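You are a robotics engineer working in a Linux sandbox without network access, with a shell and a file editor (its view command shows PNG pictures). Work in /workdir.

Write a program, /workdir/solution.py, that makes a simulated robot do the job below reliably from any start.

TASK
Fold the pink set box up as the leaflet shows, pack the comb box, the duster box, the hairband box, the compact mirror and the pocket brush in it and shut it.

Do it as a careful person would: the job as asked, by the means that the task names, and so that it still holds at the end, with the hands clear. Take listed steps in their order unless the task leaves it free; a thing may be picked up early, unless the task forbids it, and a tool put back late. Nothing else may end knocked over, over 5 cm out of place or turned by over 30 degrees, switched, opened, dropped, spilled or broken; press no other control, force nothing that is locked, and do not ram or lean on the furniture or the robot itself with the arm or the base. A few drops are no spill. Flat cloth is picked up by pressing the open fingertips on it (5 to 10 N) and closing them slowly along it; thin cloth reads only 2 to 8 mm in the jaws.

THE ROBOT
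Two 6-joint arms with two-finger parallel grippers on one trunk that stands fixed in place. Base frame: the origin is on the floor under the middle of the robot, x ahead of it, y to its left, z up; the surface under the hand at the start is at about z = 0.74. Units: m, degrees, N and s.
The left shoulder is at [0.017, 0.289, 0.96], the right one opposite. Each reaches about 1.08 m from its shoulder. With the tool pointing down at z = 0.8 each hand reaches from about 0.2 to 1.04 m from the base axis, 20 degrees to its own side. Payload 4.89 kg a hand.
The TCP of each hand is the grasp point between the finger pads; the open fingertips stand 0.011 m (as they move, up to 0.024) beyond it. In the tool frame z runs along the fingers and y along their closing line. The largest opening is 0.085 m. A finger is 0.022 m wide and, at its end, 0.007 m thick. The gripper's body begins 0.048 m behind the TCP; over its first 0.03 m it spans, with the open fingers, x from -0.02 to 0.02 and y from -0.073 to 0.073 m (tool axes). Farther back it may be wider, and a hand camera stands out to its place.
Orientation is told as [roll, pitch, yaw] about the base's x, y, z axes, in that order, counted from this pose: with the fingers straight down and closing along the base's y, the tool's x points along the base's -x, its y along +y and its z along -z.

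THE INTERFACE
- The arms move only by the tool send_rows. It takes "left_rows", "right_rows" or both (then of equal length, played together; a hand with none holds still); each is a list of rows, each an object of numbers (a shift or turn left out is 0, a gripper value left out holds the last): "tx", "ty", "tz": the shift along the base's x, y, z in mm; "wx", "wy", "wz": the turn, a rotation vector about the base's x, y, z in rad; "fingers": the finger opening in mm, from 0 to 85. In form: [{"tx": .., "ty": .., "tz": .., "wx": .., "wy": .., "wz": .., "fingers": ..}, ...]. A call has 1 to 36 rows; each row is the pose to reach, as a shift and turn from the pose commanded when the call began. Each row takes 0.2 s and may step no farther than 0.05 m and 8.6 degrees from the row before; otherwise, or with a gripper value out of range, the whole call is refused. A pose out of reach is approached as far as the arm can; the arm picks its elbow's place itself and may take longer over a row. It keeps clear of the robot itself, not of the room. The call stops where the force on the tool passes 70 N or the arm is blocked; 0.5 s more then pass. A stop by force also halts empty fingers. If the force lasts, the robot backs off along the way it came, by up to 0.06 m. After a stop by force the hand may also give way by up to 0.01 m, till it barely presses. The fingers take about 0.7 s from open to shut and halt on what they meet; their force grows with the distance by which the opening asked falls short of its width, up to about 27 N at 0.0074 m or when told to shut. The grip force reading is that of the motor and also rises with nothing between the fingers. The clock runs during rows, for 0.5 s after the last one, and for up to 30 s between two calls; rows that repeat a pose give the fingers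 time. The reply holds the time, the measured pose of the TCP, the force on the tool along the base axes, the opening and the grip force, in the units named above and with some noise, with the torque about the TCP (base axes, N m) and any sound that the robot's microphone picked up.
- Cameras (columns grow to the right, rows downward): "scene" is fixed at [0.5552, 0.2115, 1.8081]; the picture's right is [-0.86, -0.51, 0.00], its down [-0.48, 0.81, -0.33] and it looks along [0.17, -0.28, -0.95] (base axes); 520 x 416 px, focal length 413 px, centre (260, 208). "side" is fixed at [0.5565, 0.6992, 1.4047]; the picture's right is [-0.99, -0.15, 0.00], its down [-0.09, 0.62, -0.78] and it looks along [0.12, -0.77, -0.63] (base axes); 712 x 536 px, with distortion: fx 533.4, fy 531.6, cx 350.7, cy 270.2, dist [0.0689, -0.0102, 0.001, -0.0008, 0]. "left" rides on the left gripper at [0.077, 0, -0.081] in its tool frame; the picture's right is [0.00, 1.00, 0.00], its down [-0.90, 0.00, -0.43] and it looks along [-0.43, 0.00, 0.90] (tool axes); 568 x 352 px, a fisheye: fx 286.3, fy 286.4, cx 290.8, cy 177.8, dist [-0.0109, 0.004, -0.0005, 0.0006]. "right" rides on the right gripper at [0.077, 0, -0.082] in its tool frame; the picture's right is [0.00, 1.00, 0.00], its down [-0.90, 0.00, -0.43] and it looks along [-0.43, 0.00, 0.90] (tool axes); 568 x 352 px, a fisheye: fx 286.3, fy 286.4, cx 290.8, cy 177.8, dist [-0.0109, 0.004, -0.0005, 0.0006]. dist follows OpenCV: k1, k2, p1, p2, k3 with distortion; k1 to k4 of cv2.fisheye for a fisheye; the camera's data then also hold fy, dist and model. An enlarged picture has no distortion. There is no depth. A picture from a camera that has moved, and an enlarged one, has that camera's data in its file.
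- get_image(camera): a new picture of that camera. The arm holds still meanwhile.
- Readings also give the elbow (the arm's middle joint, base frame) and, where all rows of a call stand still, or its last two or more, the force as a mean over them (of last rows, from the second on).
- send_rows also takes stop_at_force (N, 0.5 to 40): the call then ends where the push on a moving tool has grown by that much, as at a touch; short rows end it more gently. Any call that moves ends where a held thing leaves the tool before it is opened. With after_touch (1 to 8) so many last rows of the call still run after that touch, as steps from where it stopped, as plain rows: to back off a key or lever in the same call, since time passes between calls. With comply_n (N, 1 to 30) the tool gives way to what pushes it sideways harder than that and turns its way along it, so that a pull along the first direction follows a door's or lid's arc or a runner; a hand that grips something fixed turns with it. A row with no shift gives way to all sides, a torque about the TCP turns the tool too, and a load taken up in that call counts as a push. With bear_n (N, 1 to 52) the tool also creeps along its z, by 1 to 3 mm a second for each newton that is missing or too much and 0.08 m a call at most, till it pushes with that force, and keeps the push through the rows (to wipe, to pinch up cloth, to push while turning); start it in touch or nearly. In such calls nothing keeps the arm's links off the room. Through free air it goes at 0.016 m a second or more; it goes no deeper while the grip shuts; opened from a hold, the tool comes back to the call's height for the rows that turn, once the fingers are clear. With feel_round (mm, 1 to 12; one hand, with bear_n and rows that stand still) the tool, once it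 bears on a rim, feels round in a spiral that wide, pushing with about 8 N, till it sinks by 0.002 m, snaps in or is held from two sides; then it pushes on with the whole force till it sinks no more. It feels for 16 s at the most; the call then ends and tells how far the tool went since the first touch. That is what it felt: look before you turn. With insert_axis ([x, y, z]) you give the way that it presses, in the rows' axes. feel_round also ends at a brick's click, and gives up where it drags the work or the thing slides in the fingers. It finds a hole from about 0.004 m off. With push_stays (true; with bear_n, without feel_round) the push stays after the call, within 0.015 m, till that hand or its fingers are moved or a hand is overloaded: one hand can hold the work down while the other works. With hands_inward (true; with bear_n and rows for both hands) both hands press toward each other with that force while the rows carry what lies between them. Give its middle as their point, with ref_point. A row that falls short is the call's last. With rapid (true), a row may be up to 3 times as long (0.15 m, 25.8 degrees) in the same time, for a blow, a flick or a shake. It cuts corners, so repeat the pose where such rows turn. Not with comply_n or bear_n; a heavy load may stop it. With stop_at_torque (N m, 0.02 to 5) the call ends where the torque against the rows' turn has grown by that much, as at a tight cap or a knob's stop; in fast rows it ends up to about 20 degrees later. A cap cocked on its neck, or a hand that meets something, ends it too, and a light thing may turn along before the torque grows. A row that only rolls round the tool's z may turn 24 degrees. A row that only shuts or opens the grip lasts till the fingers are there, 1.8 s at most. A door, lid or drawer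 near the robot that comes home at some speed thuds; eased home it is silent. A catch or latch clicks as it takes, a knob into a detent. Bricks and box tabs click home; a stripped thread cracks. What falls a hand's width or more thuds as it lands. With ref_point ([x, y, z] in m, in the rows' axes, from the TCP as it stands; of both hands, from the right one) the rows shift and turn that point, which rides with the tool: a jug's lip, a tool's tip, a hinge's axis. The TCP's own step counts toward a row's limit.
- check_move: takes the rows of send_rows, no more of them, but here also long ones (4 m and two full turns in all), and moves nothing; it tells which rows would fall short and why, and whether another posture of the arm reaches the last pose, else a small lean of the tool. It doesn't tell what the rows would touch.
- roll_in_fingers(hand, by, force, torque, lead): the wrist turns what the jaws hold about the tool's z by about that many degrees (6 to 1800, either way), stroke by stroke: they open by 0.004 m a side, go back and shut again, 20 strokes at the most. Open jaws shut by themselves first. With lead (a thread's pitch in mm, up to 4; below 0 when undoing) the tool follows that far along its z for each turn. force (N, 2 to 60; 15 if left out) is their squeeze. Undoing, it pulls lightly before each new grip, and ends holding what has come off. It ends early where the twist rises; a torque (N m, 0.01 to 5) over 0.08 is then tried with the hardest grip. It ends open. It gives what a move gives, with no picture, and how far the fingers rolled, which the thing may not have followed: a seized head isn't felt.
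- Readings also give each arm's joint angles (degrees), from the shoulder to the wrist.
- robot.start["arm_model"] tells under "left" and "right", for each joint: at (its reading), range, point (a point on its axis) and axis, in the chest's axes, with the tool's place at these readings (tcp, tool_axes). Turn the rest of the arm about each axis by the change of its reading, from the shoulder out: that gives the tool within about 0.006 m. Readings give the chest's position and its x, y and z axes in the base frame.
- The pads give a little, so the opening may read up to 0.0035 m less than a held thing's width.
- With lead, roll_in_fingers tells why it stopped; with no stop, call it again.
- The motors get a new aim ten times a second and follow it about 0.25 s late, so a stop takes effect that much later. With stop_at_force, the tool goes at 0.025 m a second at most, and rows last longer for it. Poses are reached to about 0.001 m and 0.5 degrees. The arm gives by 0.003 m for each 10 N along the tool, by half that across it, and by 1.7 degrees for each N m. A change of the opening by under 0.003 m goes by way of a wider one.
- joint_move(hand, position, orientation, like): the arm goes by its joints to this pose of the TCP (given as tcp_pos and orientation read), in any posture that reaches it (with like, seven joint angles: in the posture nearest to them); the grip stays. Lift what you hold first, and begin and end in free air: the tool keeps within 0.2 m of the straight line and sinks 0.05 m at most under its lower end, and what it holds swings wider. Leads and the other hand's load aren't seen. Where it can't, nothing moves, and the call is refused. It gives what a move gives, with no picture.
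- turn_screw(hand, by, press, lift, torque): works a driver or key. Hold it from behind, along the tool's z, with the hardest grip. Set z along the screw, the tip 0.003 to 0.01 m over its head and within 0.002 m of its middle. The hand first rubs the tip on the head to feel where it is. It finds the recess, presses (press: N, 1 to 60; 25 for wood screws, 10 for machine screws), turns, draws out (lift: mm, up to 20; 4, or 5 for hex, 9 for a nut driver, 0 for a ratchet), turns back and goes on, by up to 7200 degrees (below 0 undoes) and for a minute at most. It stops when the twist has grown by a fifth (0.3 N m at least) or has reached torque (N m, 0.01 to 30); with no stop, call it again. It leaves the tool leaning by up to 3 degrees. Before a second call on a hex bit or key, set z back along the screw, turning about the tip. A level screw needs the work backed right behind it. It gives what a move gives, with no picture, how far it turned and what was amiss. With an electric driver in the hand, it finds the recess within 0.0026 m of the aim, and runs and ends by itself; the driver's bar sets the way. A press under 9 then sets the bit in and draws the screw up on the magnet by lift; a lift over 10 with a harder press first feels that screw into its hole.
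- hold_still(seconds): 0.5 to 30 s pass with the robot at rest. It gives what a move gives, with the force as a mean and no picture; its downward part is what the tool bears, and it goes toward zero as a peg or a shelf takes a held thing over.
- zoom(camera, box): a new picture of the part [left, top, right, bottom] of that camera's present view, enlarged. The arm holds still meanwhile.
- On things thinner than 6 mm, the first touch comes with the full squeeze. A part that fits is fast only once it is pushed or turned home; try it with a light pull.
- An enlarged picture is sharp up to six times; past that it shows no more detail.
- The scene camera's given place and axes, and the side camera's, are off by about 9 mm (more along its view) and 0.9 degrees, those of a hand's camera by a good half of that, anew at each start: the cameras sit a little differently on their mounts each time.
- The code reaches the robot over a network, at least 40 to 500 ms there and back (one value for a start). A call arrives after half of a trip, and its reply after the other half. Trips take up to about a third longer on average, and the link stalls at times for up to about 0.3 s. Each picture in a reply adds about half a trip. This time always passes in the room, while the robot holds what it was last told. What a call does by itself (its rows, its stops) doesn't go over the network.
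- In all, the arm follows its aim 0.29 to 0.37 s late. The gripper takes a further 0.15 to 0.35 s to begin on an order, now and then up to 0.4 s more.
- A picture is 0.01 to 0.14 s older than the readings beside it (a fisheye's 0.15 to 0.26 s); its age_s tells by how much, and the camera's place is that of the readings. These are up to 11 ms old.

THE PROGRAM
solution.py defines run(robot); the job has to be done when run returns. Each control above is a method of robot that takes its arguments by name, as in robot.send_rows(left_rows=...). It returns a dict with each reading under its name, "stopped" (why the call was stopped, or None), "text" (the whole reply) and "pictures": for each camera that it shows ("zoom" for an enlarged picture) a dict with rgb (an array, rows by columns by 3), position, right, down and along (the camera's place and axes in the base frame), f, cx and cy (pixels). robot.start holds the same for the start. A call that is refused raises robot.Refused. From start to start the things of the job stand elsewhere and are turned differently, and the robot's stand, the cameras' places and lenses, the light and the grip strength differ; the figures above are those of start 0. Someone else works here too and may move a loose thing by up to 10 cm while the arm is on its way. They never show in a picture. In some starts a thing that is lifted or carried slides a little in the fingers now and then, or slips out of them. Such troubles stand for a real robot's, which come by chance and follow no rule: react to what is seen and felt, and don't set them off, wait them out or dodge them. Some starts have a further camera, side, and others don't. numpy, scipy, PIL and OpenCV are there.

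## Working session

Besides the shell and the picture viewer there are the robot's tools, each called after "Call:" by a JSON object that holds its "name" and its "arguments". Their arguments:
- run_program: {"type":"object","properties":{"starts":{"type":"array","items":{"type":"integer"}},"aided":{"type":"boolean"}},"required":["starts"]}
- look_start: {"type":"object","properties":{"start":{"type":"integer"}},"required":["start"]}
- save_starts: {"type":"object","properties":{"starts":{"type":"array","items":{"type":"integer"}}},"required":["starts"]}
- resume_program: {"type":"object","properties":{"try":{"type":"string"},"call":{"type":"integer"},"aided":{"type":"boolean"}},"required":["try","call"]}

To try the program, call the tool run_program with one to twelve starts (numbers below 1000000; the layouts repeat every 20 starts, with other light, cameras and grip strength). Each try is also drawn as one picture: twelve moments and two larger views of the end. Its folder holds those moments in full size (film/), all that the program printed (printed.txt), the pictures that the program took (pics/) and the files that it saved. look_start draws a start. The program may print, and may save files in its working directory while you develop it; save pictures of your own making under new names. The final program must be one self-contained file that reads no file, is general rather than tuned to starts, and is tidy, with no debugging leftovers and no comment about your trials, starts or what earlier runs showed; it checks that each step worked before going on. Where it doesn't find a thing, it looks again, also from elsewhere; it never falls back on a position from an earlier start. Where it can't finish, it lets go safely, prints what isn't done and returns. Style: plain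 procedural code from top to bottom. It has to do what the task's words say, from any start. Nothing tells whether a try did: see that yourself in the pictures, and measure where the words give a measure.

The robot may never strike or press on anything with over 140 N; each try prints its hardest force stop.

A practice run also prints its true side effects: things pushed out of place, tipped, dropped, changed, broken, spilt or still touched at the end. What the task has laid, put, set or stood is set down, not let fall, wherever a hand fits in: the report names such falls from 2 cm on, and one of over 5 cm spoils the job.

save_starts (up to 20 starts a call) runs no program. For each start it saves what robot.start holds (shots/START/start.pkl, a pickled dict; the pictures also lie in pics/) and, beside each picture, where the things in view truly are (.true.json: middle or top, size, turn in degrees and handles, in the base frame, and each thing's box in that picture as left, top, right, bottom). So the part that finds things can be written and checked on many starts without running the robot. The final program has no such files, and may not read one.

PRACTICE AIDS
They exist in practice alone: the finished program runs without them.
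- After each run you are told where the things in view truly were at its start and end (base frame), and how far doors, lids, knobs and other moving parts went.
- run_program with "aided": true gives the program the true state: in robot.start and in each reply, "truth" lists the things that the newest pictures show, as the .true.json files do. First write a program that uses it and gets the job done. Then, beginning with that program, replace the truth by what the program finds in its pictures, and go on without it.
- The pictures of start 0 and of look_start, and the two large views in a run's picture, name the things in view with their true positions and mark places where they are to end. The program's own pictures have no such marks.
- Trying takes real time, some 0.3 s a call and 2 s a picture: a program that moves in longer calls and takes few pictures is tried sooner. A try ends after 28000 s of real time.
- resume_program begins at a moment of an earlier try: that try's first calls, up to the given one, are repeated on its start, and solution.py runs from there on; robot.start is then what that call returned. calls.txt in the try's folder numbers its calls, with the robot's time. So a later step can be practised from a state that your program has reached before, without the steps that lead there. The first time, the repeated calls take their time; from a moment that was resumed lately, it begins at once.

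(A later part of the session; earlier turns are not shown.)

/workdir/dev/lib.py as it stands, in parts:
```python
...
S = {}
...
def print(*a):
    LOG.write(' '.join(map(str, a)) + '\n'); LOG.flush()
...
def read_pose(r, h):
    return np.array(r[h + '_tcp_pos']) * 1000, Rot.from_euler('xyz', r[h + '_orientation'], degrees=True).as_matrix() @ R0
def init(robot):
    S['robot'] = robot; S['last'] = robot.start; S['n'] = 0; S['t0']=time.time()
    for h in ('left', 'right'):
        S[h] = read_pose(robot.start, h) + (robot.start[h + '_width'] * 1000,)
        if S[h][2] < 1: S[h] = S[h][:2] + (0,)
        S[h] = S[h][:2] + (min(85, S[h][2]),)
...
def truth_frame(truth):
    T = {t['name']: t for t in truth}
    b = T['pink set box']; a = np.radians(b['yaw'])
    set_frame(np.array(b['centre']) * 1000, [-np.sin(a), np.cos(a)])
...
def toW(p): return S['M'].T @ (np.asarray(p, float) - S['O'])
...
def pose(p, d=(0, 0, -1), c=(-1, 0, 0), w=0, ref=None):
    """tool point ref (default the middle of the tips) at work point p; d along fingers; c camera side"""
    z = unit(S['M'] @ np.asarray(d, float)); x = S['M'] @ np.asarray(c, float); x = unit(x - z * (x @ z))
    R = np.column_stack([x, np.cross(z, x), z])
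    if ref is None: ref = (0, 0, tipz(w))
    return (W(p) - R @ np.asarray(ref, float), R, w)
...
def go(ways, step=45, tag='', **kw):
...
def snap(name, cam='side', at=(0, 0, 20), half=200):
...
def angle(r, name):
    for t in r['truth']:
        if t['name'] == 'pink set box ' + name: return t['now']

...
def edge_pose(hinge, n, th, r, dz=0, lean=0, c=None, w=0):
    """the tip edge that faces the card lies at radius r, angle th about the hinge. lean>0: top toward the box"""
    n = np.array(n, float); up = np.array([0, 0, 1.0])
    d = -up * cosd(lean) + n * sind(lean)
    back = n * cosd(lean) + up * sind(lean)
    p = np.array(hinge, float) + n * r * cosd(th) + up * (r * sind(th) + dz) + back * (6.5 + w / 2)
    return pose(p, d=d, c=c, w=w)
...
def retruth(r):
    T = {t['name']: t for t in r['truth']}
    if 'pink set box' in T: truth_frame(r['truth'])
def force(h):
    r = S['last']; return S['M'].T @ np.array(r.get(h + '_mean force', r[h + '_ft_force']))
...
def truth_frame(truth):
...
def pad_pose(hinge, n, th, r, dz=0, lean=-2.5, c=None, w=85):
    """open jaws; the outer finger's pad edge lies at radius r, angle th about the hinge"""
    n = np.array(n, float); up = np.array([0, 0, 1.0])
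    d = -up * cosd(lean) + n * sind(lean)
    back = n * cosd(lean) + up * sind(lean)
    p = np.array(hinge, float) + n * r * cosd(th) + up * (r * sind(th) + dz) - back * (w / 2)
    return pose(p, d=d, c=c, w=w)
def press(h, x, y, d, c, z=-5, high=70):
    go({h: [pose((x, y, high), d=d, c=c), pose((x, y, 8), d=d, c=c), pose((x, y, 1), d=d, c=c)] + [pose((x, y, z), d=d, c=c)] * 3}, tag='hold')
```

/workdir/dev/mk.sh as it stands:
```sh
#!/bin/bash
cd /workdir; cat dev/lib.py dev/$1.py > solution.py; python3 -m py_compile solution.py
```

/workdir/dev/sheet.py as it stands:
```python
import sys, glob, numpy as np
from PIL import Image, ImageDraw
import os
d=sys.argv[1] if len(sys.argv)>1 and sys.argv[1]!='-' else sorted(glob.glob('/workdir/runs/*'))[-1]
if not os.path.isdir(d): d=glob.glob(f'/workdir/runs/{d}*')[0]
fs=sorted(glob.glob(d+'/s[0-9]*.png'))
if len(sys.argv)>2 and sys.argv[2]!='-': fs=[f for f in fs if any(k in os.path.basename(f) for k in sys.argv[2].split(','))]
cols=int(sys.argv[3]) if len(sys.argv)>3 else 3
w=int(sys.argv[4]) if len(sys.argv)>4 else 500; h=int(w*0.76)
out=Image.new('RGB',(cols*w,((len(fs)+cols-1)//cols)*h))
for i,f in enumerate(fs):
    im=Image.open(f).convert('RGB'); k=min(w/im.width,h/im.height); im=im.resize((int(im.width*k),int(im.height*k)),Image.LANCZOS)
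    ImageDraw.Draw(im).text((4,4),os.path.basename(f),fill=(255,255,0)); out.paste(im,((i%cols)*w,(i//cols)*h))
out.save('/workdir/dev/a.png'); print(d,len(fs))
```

```bash
cd /workdir; for s in 14 34 54 74 94 114; do d=runs/009_start$s; echo $d; grep -e push -e lift -e truth -e 'drag ' $d/log.txt| sed -E -e 's/ w=[0-9.]+//g' -e 's/t=[0-9.]+ rt=[0-9]+//' -e 's/tilt=0//' -e 's/[0-9.]+deg//g' -e 's/ +/ /g' -e 's/^\[[0-9]+\]//' | awk '/lift/{sub(/err=\[[^]]*\]/,"")} {if ($0 ~ / l /&& $0 !~ /drag/) sub(/Fr=.*/,""); else if ($0 ~ / r / && $0 !~ /drag/) sub(/Fl=\[[^]]*\]/,""); printf "%s%s",$0,(/truth/?"\n":"")}' | sed -e 's/right /r/g; s/left /l/g; s/truth://; s/yaw=[0-9.]*//' | cut -c1-230; done
```

```text
runs/009_start14
 drag l err=[2.8 1. 4.5] r err=[ 2.5 -0.1 4.7] Fl=[ 5.1 -0.2 9.9] Fr=[ 5.7 0. 10.4]  box=[0. 0. 1.]  
 near push l err=[-1.3 -1.1 -0.5] Fl=[-3.4 0.6 0.4]  near lift l  Fl=[-2.7 0.7 -1.3]   box=[ 1. -1. 1.]  rside=11.0 
 far push l err=[0.7 0.2 3. ] Fl=[ 2.5 -0. 3.8]  far lift l  Fl=[-0.2 0. 0.3]   box=[0. 1. 1.]  rside=11.0 
 inner push l err=[ 0.5 -1.5 2.9] Fl=[-1.1 -4.6 5.3]  inner lift l  Fl=[ 1.5 -6.5 1.3]   box=[0. 0. 1.]  rside=11.0 
 nwing push r err=[-1.4 -0.5 0.4]  Fr=[-2.7 0.1 0.6] nwing lift r   Fr=[-0.2 0.1 0.2]  box=[0. 0. 1.]  rlid wing=3.4 rside=11.0 
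 fwing push r err=[2.2 0.3 2.9]  Fr=[4. 0. 4.7] fwing lift r   Fr=[-0.2 0.1 0.1]  box=[ 0. -0. 1.]  rlid wing=3.4 rside=11.0 
 flap push r err=[-0.5 2.3 2.7]  Fr=[-1.6 6. 7. ] flap lift r   Fr=[0.9 5.8 0.6]  box=[ 0. -0. 1.]  lid flap=9.6 rlid wing=3.4 rside=11.0 
runs/009_start34
 drag l err=[ 1.2 -0.3 5. ] r err=[ 4. -0.8 5. ] Fl=[4.9 0.2 9.9] Fr=[ 5.9 0.3 12.5]  box=[0. 0. 1.]  
 near push l err=[-3.6 -0. -0.7] Fl=[-8. -0.1 1.7]  near lift l  Fl=[-5.7 1.8 0.5]   box=[1. 0. 1.]  rside=10.1 
 far push l err=[0.5 0.2 4.5] Fl=[ 3.5 -1.1 6.7]  far lift l  Fl=[-0.3 0. 0. ]   box=[-0. 0. 1.]  rside=10.1 
 inner push l err=[-0. -3.1 2.9] Fl=[-1.2 -9.3 4.2]  inner lift l  Fl=[ 0.5 -9.9 2.8]   box=[1. 0. 1.]  rside=10.1 
 nwing push r err=[-3.8 0.5 0. ]  Fr=[-7.9 -0.9 1.9] nwing lift r   Fr=[-5.3 -0.9 0.4]  box=[0. 0. 1.]  rlid wing=9.4 rside=10.1 
 fwing push r err=[ 2.5 -0.2 3.7]  Fr=[4.6 0.3 7.3] fwing lift r   Fr=[-0.1 0.2 0.2]  box=[ 0. -0. 1.]  rlid wing=9.4 rside=10.1 
 flap push r err=[0.4 4.3 2.8]  Fr=[-2.5 9.2 8.8] flap lift r   Fr=[-1.4 8. 1.5]  box=[ 0. -0. 1.]  lid flap=8.3 rlid wing=9.4 rside=10.1 
runs/009_start54
 drag l err=[3.8 0.2 5.5] r err=[2.3 1. 5.4] Fl=[ 7. -0.5 13.1] Fr=[ 6.5 0.1 12.3]  box=[0. 0. 1.]  wall top=0.7 
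 near push l err=[-2.3 -1.3 -2. ] Fl=[-4.7 -1. 1.4]  near lift l  Fl=[-4.3 -2.6 -0.4]   box=[0. 0. 1.]  rside=10.5 lback ear=0.7 
 far push l err=[ 1.3 -1. 2.5] Fl=[ 3. -0.5 4.6]  far lift l  Fl=[-0.1 -0.3 0.3]   box=[-0. 0. 1.]  lback ear=0.7 rside=10.5 
 inner push l err=[ 0.3 -1.9 1.2] Fl=[-0.6 -5.5 3.7]  inner lift l  Fl=[ 0.2 -7.1 1.7]   box=[1. 0. 1.]  lback ear=0.7 rside=10.5 
 nwing push r err=[-1.9 1.4 0.4]  Fr=[-2.6 0.1 0.3] nwing lift r   Fr=[-0.7 0.1 -0.1]  box=[0. 0. 1.]  rlid wing=2.4 lback ear=0.7 rside=10.5 
 fwing push r err=[-0.3 -0.6 2.8]  Fr=[ 1.7 -0.3 3.1] fwing lift r   Fr=[-0.1 0.1 0.2]  box=[ 0. -0. 1.]  rlid wing=2.4 lback ear=0.7 rside=10.5 
 flap push r err=[-1.2 2.4 1.5]  Fr=[2. 5.8 0. ] flap lift r   Fr=[-0.6 5.2 0.4]  box=[ 0. -0. 1.]  lid flap=9.7 rlid wing=2.4 lback ear=0.7 rside=10.5 
runs/009_start74
 drag l err=[ 3.7 -0.2 6. ] r err=[ 3.7 -0. 6.1] Fl=[ 5.8 -0.3 11.9] Fr=[ 8. 0.2 14. ]  box=[0. 0. 1.]  wall top=0.9 
 near push l err=[-2.2 -0.4 -0.5] Fl=[-5.4 -0.1 1.8]  near lift l  Fl=[-3.8 -0.1 -0.5]   box=[1. 0. 1.]  rside=10.8 
 far push l err=[0.7 0. 4. ] Fl=[3.5 0.5 5.9]  far lift l  Fl=[-0.1 -0. -0. ]   box=[0. 0. 1.]  rside=10.8 
 inner push l err=[-0.2 -2. 2.8] Fl=[-1.4 -6.7 5.6]  inner lift l  Fl=[-0.5 -7.8 1.9]   box=[0. 0. 1.]  rside=10.8 
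 nwing push r err=[-1.9 -0.6 -0.4]  Fr=[-5. -1.4 0.7] nwing lift r   Fr=[-4.8 0.5 -0. ]  box=[0. 0. 1.]  rlid wing=8.4 rside=10.8 
 fwing push r err=[1.3 0.3 3.1]  Fr=[3.3 0. 4.8] fwing lift r   Fr=[ 0.1 -0.2 0.2]  box=[ 0. -0. 1.]  rlid wing=8.4 rside=10.8 
 flap push r err=[0.4 3.1 2.8]  Fr=[-1.8 9. 9.5] flap lift r   Fr=[-0.2 7.7 1.6]  box=[ 0. -0. 1.]  lid flap=8.7 rlid wing=8.4 rside=10.8 
runs/009_start94
 drag l err=[ 3.3 -1.8 6.4] r err=[ 5.6 -0.7 6.4] Fl=[ 8.6 -0.4 15.2] Fr=[ 8.1 0.8 14.6]  box=[0. 0. 1.]  wall top=0.9 
 near push l err=[-1.7 0.6 0.4] Fl=[-8.4 -0.2 4.2]  near lift l  Fl=[-2.9 0.2 -0.7]   box=[1. 0. 1.]  rside=10.3 wall top=0.9 
 far push l err=[0.9 0.6 3.9] Fl=[2.2 0.1 3.3]  far lift l  Fl=[-0.3 -0. 0.3]   box=[0. 0. 1.]  rside=10.3 wall top=0.9 
 inner push l err=[ 0.2 -1.3 2.6] Fl=[-0.7 -5.5 5.4]  inner lift l  Fl=[-0.6 -7.9 2.2]   box=[0. 0. 1.]  rside=10.3 
 nwing push r err=[-1.7 -0.7 0.1]  Fr=[-3.4 -0.9 2.2] nwing lift r   Fr=[-3.5 0.2 -0.5]  box=[0. 1. 1.]  rlid wing=10.6 rside=10.3 
 fwing push r err=[ 1.6 -0.3 2.5]  Fr=[ 3.3 -0.3 3.2] fwing lift r   Fr=[ 0. -0.3 -0.1]  box=[-0. 0. 1.]  rlid wing=10.6 rside=10.3 
 flap push r err=[-0.4 2.2 2.4]  Fr=[-2. 7.2 6.9] flap lift r   Fr=[-1.4 7.2 1.4]  box=[-0. 0. 1.]  lid flap=9.0 rlid wing=10.6 rside=10.3 
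runs/009_start114
 drag l err=[ 4.6 -1.3 6.8] r err=[ 4.4 -0.6 7. ] Fl=[ 9.8 0.8 17.2] Fr=[ 7.8 -0. 13.7]  box=[0. 0. 1.]  wall top=1.0 
 near push l err=[-3.3 -0.4 1.4] Fl=[-8.1 -0.3 1.4]  near lift l  Fl=[-5.3 -1.8 0.2]   box=[1. 0. 1.]  rside=9.4 wall top=1.0 
 far push l err=[2.5 0.2 3.8] Fl=[ 3.9 -0.8 5.6]  far lift l  Fl=[ 0.1 -0. 0.1]   box=[-0. 0. 1.]  rside=9.4 wall top=1.0 
 inner push l err=[-0.1 -3.8 2.3] Fl=[-0.4 -8.6 4.7]  inner lift l  Fl=[ 0.3 -7.9 1.9]   box=[-0. 0. 1.]  rside=9.4 
 nwing push r err=[-4. 0.1 0.5]  Fr=[-9.4 0.2 3.3] nwing lift r   Fr=[-8.2 1.8 1.7]  box=[-0. 0. 1.]  rlid wing=10.1 rside=9.4 
 fwing push r err=[ 1.1 -0.4 3.6]  Fr=[ 4.8 -0.5 7.3] fwing lift r   Fr=[-0.1 -0.1 0.3]  box=[-0. 0. 1.]  rlid wing=10.1 rside=9.4 
 flap push r err=[0.3 4.3 2.2]  Fr=[-1.4 9. 6.5] flap lift r   Fr=[2.9 9. 2.4]  box=[-0. -1. 1.]  lid flap=9.4 rlid wing=10.1 rside=9.4 
```

```bash
cd /workdir
cat > dev/e7.py <<'E'
def run(robot):
    init(robot); truth_frame(robot.start['truth'])
    F, B = S['F'], S['B']
    dB, cB = (0, -0.2, -1), (0, 1, 0); cF = (0, -1, 0)
    go({F: [pose((120, -40, 70), c=cF)], B: [pose((0, 65, 70), d=dB, c=cB)]})
    press(B, 0, 65, dB, cB)
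    L = 52.3; hinge = (106, -40, 0); n = (1, 0, 0); h = F
    for name, dz, lean, opened in (('a', -3, 0, 0), ('b', -7, 0, 0), ('c', -7, -2.5, 1), ('d', -5, -2, 0)):
        if opened: E = lambda th, r, dz=0: pad_pose(hinge, n, th, r, dz, lean, cF)
        else: E = lambda th, r, dz=0: edge_pose(hinge, n, th, r, dz, lean, cF)
        go({h: [E(0, L + 7, 30), E(0, L + 7, 10)] + [E(0, L + 7, 0)] * 3 + [E(0, L + 4, dz)] * 3}, tag=name)
        for k in (-1, 1, 2.5, 4, 5.5, 7):
            go({h: [E(0, L - k, dz)] * 3}, tag=f'{name} k={k}')
            p, R = read_pose(S['last'], h); e = toW(p + R[:, 2] * (11 if opened else 24)) 
            print('      inside', round(158.3 - (e[0] + (42.5 if opened else -6.5)), 1), 'z', round(e[2], 1), 'F', np.round(force(h), 1), 'lean', round(np.degrees((S['M'].T @ R[:, 2])[0]), 1), 'w', S['last'][h + '_width'])
        go({h: [E(t, L - 6, -1) for t in [15, 30, 30, 30]]}, tag=name + ' lift')
        go({h: [E(20, L + 15), E(0, L + 15, 30)]})
        r = snap('res', B); retruth(r)
        if (angle(r, 'left side') or 0) > 3: break
E
dev/mk.sh e7
```

```text
(no output)
```

Call:
{"name": "run_program", "arguments": {"starts": [14], "aided": true}}

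```text
start 14: the program ran to its end; ended at 68 s after 42 calls; force stops 0; side effects: travel box is still touched; picture: runs/010_start14/film.png
truly, at the start (base frame, m): pink set box middle [0.641, -0.034, 0.741], turned 171.0 degrees; comb box middle [0.564, -0.443, 0.748], turned 78.0 degrees; pink set box inside top [0.641, -0.035, 0.742], turned 171.0 degrees; duster box middle [0.946, -0.357, 0.753], turned 47.0 degrees; hairband box middle [0.911, -0.478, 0.751], turned -51.0 degrees; compact mirror middle [0.588, 0.223, 0.748], turned 15.0 degrees; pocket brush middle [0.728, 0.32, 0.752], turned 104.0 degrees; pink set box right front ear middle [0.528, 0.097, 0.741], turned to -0.0 degrees (shut 90.0, open 0.0); pink set box wall top middle [0.663, 0.104, 0.741], turned to -0.0 degrees (shut 90.0, open 0.0); pink set box inner wall middle [0.667, 0.131, 0.741], turned to -0.0 degrees (shut 90.0, open 0.0); pink set box front wall middle [0.658, 0.076, 0.741], turned to -0.0 degrees (shut 90.0, open 0.0); pink set box right side middle [0.511, -0.013, 0.741], turned to 0.0 degrees (shut 90.0, open 0.0); pink set box left front ear middle [0.789, 0.056, 0.741], turned to -0.0 degrees (shut 90.0, open 0.0); pink set box right back ear middle [0.494, -0.122, 0.741], turned to 0.0 degrees (shut 90.0, open 0.0); pink set box back wall middle [0.624, -0.143, 0.741], turned to -0.0 degrees (shut 90.0, open 0.0); pink set box left side middle [0.772, -0.054, 0.741], turned to 0.0 degrees (shut 90.0, open 0.0)
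truly, at the end (base frame, m): pink set box middle [0.642, -0.033, 0.741], turned 171.0 degrees; comb box middle [0.564, -0.443, 0.748], turned 78.0 degrees; pink set box inside top [0.641, -0.034, 0.742], turned 171.0 degrees; duster box middle [0.946, -0.357, 0.753], turned 47.0 degrees; hairband box middle [0.911, -0.478, 0.751], turned -51.0 degrees; compact mirror middle [0.588, 0.223, 0.748], turned 15.0 degrees; pocket brush middle [0.728, 0.32, 0.752], turned 104.0 degrees; pink set box back wall middle [0.624, -0.143, 0.741], turned to 0.1 degrees (shut 90.0, open 0.0); pink set box left side middle [0.772, -0.054, 0.741], turned to 0.1 degrees (shut 90.0, open 0.0); pink set box left front ear middle [0.789, 0.057, 0.741], turned to 0.1 degrees (shut 90.0, open 0.0); pink set box left back ear middle [0.755, -0.162, 0.741], turned to 0.4 degrees (shut 90.0, open 0.0); pink set box right back ear middle [0.494, -0.122, 0.741], turned to 0.1 degrees (shut 90.0, open 0.0); pink set box lid middle [0.608, -0.248, 0.741], turned to -0.1 degrees (shut 90.0, open 0.0); pink set box right side middle [0.511, -0.013, 0.741], turned to 0.2 degrees (shut 90.0, open 0.0); pink set box front wall middle [0.659, 0.076, 0.741], turned to -0.0 degrees (shut 90.0, open 0.0); pink set box left lid wing middle [0.729, -0.271, 0.741], turned to -0.0 degrees (shut 90.0, open 0.0)
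truly, parts that move: pink set box right front ear turns from 90 (shut) to 0 (open) degrees: -0 at the start, -0 to -0 on the way, -0 at the end; pink set box wall top turns from 90 (shut) to 0 (open) degrees: -0 at the start, -0 to -0 on the way, -0 at the end; pink set box inner wall turns from 90 (shut) to 0 (open) degrees: -0 at the start, -0 to -0 on the way, -0 at the end; pink set box front wall turns from 90 (shut) to 0 (open) degrees: -0 at the start, -0 to -0 on the way, -0 at the end; pink set box right side turns from 90 (shut) to 0 (open) degrees: 0 at the start, 0 to 0.2 on the way, 0.2 at the end; pink set box left front ear turns from 90 (shut) to 0 (open) degrees: -0 at the start, -0 to 0.1 on the way, 0.1 at the end; pink set box right back ear turns from 90 (shut) to 0 (open) degrees: 0 at the start, 0 to 0.1 on the way, 0.1 at the end; pink set box back wall turns from 90 (shut) to 0 (open) degrees: -0 at the start, -0 to 0.1 on the way, 0.1 at the end
```

```bash
cd /workdir; grep -e inside -e lift -e truth runs/010*/log.txt | cut -c1-140
```

```text
      inside -2.7 z -0.2 F [ 3.8 -0.2  4.2] lean 0.3 w 0.0
      inside 0.0 z 0.1 F [ 3.4 -0.7  4. ] lean 0.3 w 0.0
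      inside 1.3 z -0.2 F [ 3.2 -0.1  3.6] lean 0.2 w 0.0
      inside 3.0 z 1.1 F [ 3.6 -0.3  6.4] lean 0.3 w 0.0
      inside 4.4 z 1.1 F [ 4.2 -0.4  6.6] lean 0.3 w 0.0
      inside 5.0 z 1.3 F [ 4.2 -0.6  7.7] lean 0.4 w 0.0
[10] t=20.0 rt=43 a lift l err=[-0.1  0.2  0.1] 0.2deg w=0.0 Fl=[ 0.2 -0.3  0.2] Fr=[-3.3  2.5 20.4]
    truth: box=[0. 0. 1.] yaw=171.0 tilt=0 
      inside -5.4 z -0.1 F [ 9.8 -1.8 11. ] lean 0.9 w 0.0
      inside -2.5 z -0.1 F [ 9.7 -0.4 10.5] lean 0.8 w 0.0
      inside -0.5 z -0.3 F [7.8 0.1 9.3] lean 0.7 w 0.0
      inside 1.1 z -0.2 F [ 7.4 -0.5  8.2] lean 0.6 w 0.0
      inside 2.8 z 0.4 F [ 7.  -0.1 11.1] lean 0.6 w 0.0
      inside 4.1 z 1.0 F [ 6.6 -0.6 10.8] lean 0.7 w 0.0
[20] t=35.3 rt=80 b lift l err=[-0.1  0.7 -0.6] 0.1deg w=0.0 Fl=[-0.3  0.2  0. ] Fr=[-3.1  2.2 20.1]
    truth: box=[-0. -1.  1.] yaw=171.0 tilt=0 
      inside -3.8 z 0.8 F [6.9 0.1 7.9] lean -1.2 w 0.0855
      inside -2.1 z 0.7 F [6.6 1.2 8. ] lean -1.2 w 0.0855
      inside -0.8 z 0.5 F [ 6.5 -0.6  7.8] lean -1.2 w 0.0855
      inside 0.3 z 0.7 F [ 7.1 -0.5  7.8] lean -1.2 w 0.0855
      inside 2.3 z 1.7 F [ 6.6 -0.2  9.7] lean -0.9 w 0.0855
      inside 3.7 z 1.7 F [ 6.9 -0.2 10.4] lean -0.9 w 0.0855
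[30] t=50.9 rt=109 c lift l err=[0.1 0.9 0.1] 0.2deg w=85.1 Fl=[-0.1 -0.1  0.3] Fr=[-3.6  2.8 21.2]
    truth: box=[-0. -0.  1.] yaw=171.0 tilt=0 
      inside -3.9 z -0.1 F [ 6.8 -1.5  8. ] lean -1.2 w 0.0
      inside -1.5 z -0.1 F [ 5.6 -0.5  6.3] lean -1.3 w 0.0
      inside 0.2 z -0.1 F [ 6.1 -0.8  6.7] lean -1.3 w 0.0
      inside 1.5 z -0.1 F [7.2 1.  7. ] lean -1.3 w 0.0
      inside 3.6 z 0.6 F [ 5.1 -0.1  8.9] lean -1.4 w 0.0
      inside 4.2 z 0.8 F [5.  0.1 8.7] lean -1.5 w 0.0
[40] t=66.1 rt=130 d lift l err=[-0.4  0.5  0.2] 0.2deg w=0.0 Fl=[-0.3 -0.1  0.1] Fr=[-3.   2.5 21.1]
    truth: box=[ 1. -0.  1.] yaw=171.0 tilt=0 
```

```bash
cd /workdir && ls && cat dev/lib.py && cat dev/e7.py && ls runs
```

```text
__pycache__
dev
pics
runs
shots
solution.py
start0
import numpy as np, time, cv2
from PIL import Image
from scipy.spatial.transform import Rotation as Rot
R0 = np.diag([-1.0, 1.0, -1.0])
S = {}
LOG = open('log.txt', 'w')
def print(*a):
    LOG.write(' '.join(map(str, a)) + '\n'); LOG.flush()
def unit(v):
    v = np.asarray(v, float); return v / np.linalg.norm(v)
def read_pose(r, h):
    return np.array(r[h + '_tcp_pos']) * 1000, Rot.from_euler('xyz', r[h + '_orientation'], degrees=True).as_matrix() @ R0
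def init(robot):
    S['robot'] = robot; S['last'] = robot.start; S['n'] = 0; S['t0']=time.time()
    for h in ('left', 'right'):
        S[h] = read_pose(robot.start, h) + (robot.start[h + '_width'] * 1000,)
        if S[h][2] < 1: S[h] = S[h][:2] + (0,)
        S[h] = S[h][:2] + (min(85, S[h][2]),)
def set_frame(c, Y):
    Y = unit([Y[0], Y[1], 0]); X = np.array([Y[1], -Y[0], 0])
    if X[0] < 0: X = -X
    S['O'] = np.array([c[0], c[1], 740.0]); S['M'] = np.column_stack([X, Y, [0, 0, 1]])
    S['B'], S['F'] = ('left', 'right') if Y[1] > 0 else ('right', 'left')
def truth_frame(truth):
    T = {t['name']: t for t in truth}
    b = T['pink set box']; a = np.radians(b['yaw'])
    set_frame(np.array(b['centre']) * 1000, [-np.sin(a), np.cos(a)])
def W(p): return S['O'] + S['M'] @ np.asarray(p, float)
def toW(p): return S['M'].T @ (np.asarray(p, float) - S['O'])
def tipz(w): return 24.0 - 13.0 * (w / 85.0) ** 2.2
def pose(p, d=(0, 0, -1), c=(-1, 0, 0), w=0, ref=None):
    """tool point ref (default the middle of the tips) at work point p; d along fingers; c camera side"""
    z = unit(S['M'] @ np.asarray(d, float)); x = S['M'] @ np.asarray(c, float); x = unit(x - z * (x @ z))
    R = np.column_stack([x, np.cross(z, x), z])
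    if ref is None: ref = (0, 0, tipz(w))
    return (W(p) - R @ np.asarray(ref, float), R, w)
def between(a, b, t):
    return (a[0] + (b[0] - a[0]) * t, Rot.from_rotvec(Rot.from_matrix(b[1] @ a[1].T).as_rotvec() * t).as_matrix() @ a[1], b[2])
def nsteps(a, b, step):
    ang = np.degrees(Rot.from_matrix(b[1] @ a[1].T).magnitude())
    return max(1, int(np.ceil(max(np.linalg.norm(b[0] - a[0]) / step, ang / 8.4))))
def fill(h, way, step):
    out = []; a = S[h]
    for b in way:
        n = nsteps(a, b, step)
        out += [between(a, b, (i + 1) / n) for i in range(n)]; a = b
    return out
def torows(h, seq):
    rows = []
    for p, R, w in seq:
        t = p - S[h][0]; v = Rot.from_matrix(R @ S[h][1].T).as_rotvec()
        rows.append(dict(tx=float(t[0]), ty=float(t[1]), tz=float(t[2]), wx=float(v[0]), wy=float(v[1]), wz=float(v[2]), fingers=float(w)))
    return rows
def go(ways, step=45, tag='', **kw):
    seqs = {h: fill(h, w, step) for h, w in ways.items()}
    n = max(map(len, seqs.values()))
    for h in seqs: seqs[h] += [seqs[h][-1]] * (n - len(seqs[h]))
    for i in range(0, n, 36):
        first = {h: S[h] for h in seqs}
        r = S['robot'].send_rows(**{h + '_rows': torows(h, s[i:i + 36]) for h, s in seqs.items()}, **kw)
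        S['last'] = r; S['n'] += 1
        for h, s in seqs.items():
            S[h] = s[i:i + 36][-1]
        extra = [l for l in r['text'].split('\n') if not l.startswith(('time_s', 'left_', 'right_', 'chest', 'left joints', 'right joints', 'truth'))]
        msg = f"[{S['n']}] t={r['time_s']} rt={time.time() - S['t0']:.0f} {tag} "
        for h in seqs:
            p, R = read_pose(r, h)
            msg += f"{h[0]} err={np.round(S['M'].T @ (p - S[h][0]), 1)} {np.degrees(Rot.from_matrix(R @ S[h][1].T).magnitude()):.1f}deg w={r[h + '_width'] * 1000:.1f} "
            if r['stopped']:
                if 'stop_at_force' in kw:
                    u = unit(S[h][0] - first[h][0]) if np.linalg.norm(S[h][0] - first[h][0]) > 0 else np.zeros(3)
                    S[h] = (first[h][0] + u * ((p - first[h][0]) @ u), S[h][1], S[h][2])
                else: S[h] = (p, R, S[h][2])
        msg += ' '.join(f"F{h[0]}={np.round(S['M'].T @ np.array(r.get(h + '_mean force', r[h + '_ft_force'])), 1)}" for h in ('left', 'right'))
        print(msg, *[e[:70] for e in extra])
        if r['stopped']: break
    return r
def project(cam, P):
    d = np.asarray(P, float) / 1000 - cam['position']
    return np.array([cam['cx'] + cam['f'] * (d @ cam['right']) / (d @ cam['along']), cam['cy'] + cam['f'] * (d @ cam['down']) / (d @ cam['along'])])
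CAMS = {}
def show_truth(r):
    if 'truth' not in r: return
    s = ''
    for t in r['truth']:
        if 'now' in t:
            if abs(t['now']) > 0.6: s += f"{t['name'][13:]}={t['now']:.1f} "
        elif t['name'] == 'pink set box': s += f"box={np.round(toW(np.array(t['centre']) * 1000), 0)} yaw={t['yaw']} tilt={t['tilt']} "
    print('    truth:', s)
def snap(name, cam='side', at=(0, 0, 20), half=200):
    if cam in ('left', 'right') or half is None:
        r = S['robot'].get_image(camera=cam); pic = r['pictures'][cam]
    else:
        if cam not in CAMS:
            CAMS[cam] = S['robot'].start.get('pictures', {}).get(cam)
            if CAMS[cam] is None:
                CAMS[cam] = S['robot'].get_image(camera=cam)['pictures'][cam]; S['n'] += 1
        c = CAMS[cam]; u, v = project(c, W(at)); H, Wd = c['rgb'].shape[:2]
        k = half * c['f'] / np.linalg.norm(W(at) - c['position'] * 1000)
        kx, ky = min(k, Wd / 2), min(k * H / Wd, H / 2)
        u = np.clip(u, kx, Wd - kx); v = np.clip(v, ky, H - ky)
        r = S['robot'].zoom(camera=cam, box=[int(u - kx), int(v - ky), int(u + kx), int(v + ky)]); pic = r['pictures']['zoom']
    S['n'] += 1
    Image.fromarray(pic['rgb']).save(f"s{S['n']:03d}_{name}.png"); print(f"[{S['n']}] snap {name}"); show_truth(r)
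    return r
sind = lambda a: np.sin(np.radians(a))
cosd = lambda a: np.cos(np.radians(a))
def angle(r, name):
    for t in r['truth']:
        if t['name'] == 'pink set box ' + name: return t['now']

def variant():
    import os, re
    m = re.search(r'start(\d+)', os.getcwd()); print('cwd', os.getcwd())
    return int(m.group(1)) // 20 if m else None
def wait(t):
    S['robot'].hold_still(seconds=t); S['n'] += 1
def edge_pose(hinge, n, th, r, dz=0, lean=0, c=None, w=0):
    """the tip edge that faces the card lies at radius r, angle th about the hinge. lean>0: top toward the box"""
    n = np.array(n, float); up = np.array([0, 0, 1.0])
    d = -up * cosd(lean) + n * sind(lean)
    back = n * cosd(lean) + up * sind(lean)
    p = np.array(hinge, float) + n * r * cosd(th) + up * (r * sind(th) + dz) + back * (6.5 + w / 2)
    return pose(p, d=d, c=c, w=w)
def up(h, z=70):
    p, R, w = S[h]; return (p + [0, 0, z], R, w)
def retruth(r):
    T = {t['name']: t for t in r['truth']}
    if 'pink set box' in T: truth_frame(r['truth'])
def force(h):
    r = S['last']; return S['M'].T @ np.array(r.get(h + '_mean force', r[h + '_ft_force']))
def tip(h):
    p, R = read_pose(S['last'], h); return toW(p + R[:, 2] * tipz(S['last'][h + '_width'] * 1000))
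PIV = {'right side': (106.1, 0), 'left side': (-106.1, 0), 'front wall': (0, -84.6), 'back wall': (0, 84.6)}
PIV2 = {'lid': ((0, 136.7), 1), 'lid flap': ((0, 298.6), 2), 'left lid wing': ((-102.5, 218.1), 2), 'right lid wing': ((102.5, 218.1), 2), 'wall top': ((0, -136.8), 1), 'inner wall': ((0, -141.3), 1)}
def truth_frame(truth):
    T = {t['name'][13:]: t for t in truth if t['name'].startswith('pink set box')}
    if '' not in T: return
    A = [(0, 0)]; Bp = [T['']['centre'][:2]]
    for n, t in T.items():
        if n in PIV: A.append(PIV[n]); Bp.append(t['pivot'][:2])
        elif n in PIV2 and t['pivot'][2] < 0.7425: A.append(PIV2[n][0]); Bp.append(t['pivot'][:2])
    A = np.array(A, float); Bp = np.array(Bp) * 1000; a0 = np.radians(T['']['yaw'])
    a = A - A.mean(0); b = Bp - Bp.mean(0); wgt = 60.0 ** 2
    yaw = np.arctan2((a[:, 0] * b[:, 1] - a[:, 1] * b[:, 0]).sum() + wgt * np.sin(a0), (a * b).sum() + wgt * np.cos(a0))
    Rm = np.array([[np.cos(yaw), -np.sin(yaw)], [np.sin(yaw), np.cos(yaw)]])
    set_frame(Bp.mean(0) - Rm @ A.mean(0), Rm[:, 1])
def pad_pose(hinge, n, th, r, dz=0, lean=-2.5, c=None, w=85):
    """open jaws; the outer finger's pad edge lies at radius r, angle th about the hinge"""
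    n = np.array(n, float); up = np.array([0, 0, 1.0])
    d = -up * cosd(lean) + n * sind(lean)
    back = n * cosd(lean) + up * sind(lean)
    p = np.array(hinge, float) + n * r * cosd(th) + up * (r * sind(th) + dz) - back * (w / 2)
    return pose(p, d=d, c=c, w=w)
def press(h, x, y, d, c, z=-5, high=70):
    go({h: [pose((x, y, high), d=d, c=c), pose((x, y, 8), d=d, c=c), pose((x, y, 1), d=d, c=c)] + [pose((x, y, z), d=d, c=c)] * 3}, tag='hold')
def run(robot):
    init(robot); truth_frame(robot.start['truth'])
    F, B = S['F'], S['B']
    dB, cB = (0, -0.2, -1), (0, 1, 0); cF = (0, -1, 0)
    go({F: [pose((120, -40, 70), c=cF)], B: [pose((0, 65, 70), d=dB, c=cB)]})
    press(B, 0, 65, dB, cB)
    L = 52.3; hinge = (106, -40, 0); n = (1, 0, 0); h = F
    for name, dz, lean, opened in (('a', -3, 0, 0), ('b', -7, 0, 0), ('c', -7, -2.5, 1), ('d', -5, -2, 0)):
        if opened: E = lambda th, r, dz=0: pad_pose(hinge, n, th, r, dz, lean, cF)
        else: E = lambda th, r, dz=0: edge_pose(hinge, n, th, r, dz, lean, cF)
        go({h: [E(0, L + 7, 30), E(0, L + 7, 10)] + [E(0, L + 7, 0)] * 3 + [E(0, L + 4, dz)] * 3}, tag=name)
        for k in (-1, 1, 2.5, 4, 5.5, 7):
            go({h: [E(0, L - k, dz)] * 3}, tag=f'{name} k={k}')
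            p, R = read_pose(S['last'], h); e = toW(p + R[:, 2] * (11 if opened else 24)) 
            print('      inside', round(158.3 - (e[0] + (42.5 if opened else -6.5)), 1), 'z', round(e[2], 1), 'F', np.round(force(h), 1), 'lean', round(np.degrees((S['M'].T @ R[:, 2])[0]), 1), 'w', S['last'][h + '_width'])
        go({h: [E(t, L - 6, -1) for t in [15, 30, 30, 30]]}, tag=name + ' lift')
        go({h: [E(20, L + 15), E(0, L + 15, 30)]})
        r = snap('res', B); retruth(r)
        if (angle(r, 'left side') or 0) > 3: break
002_start15
003_start1
004_start12
005_start12
006_start11
006_start12
007_start12
008_start12
008_start32
008_start52
008_start72
009_start114
009_start14
009_start34
009_start54
009_start74
009_start94
010_start14
```

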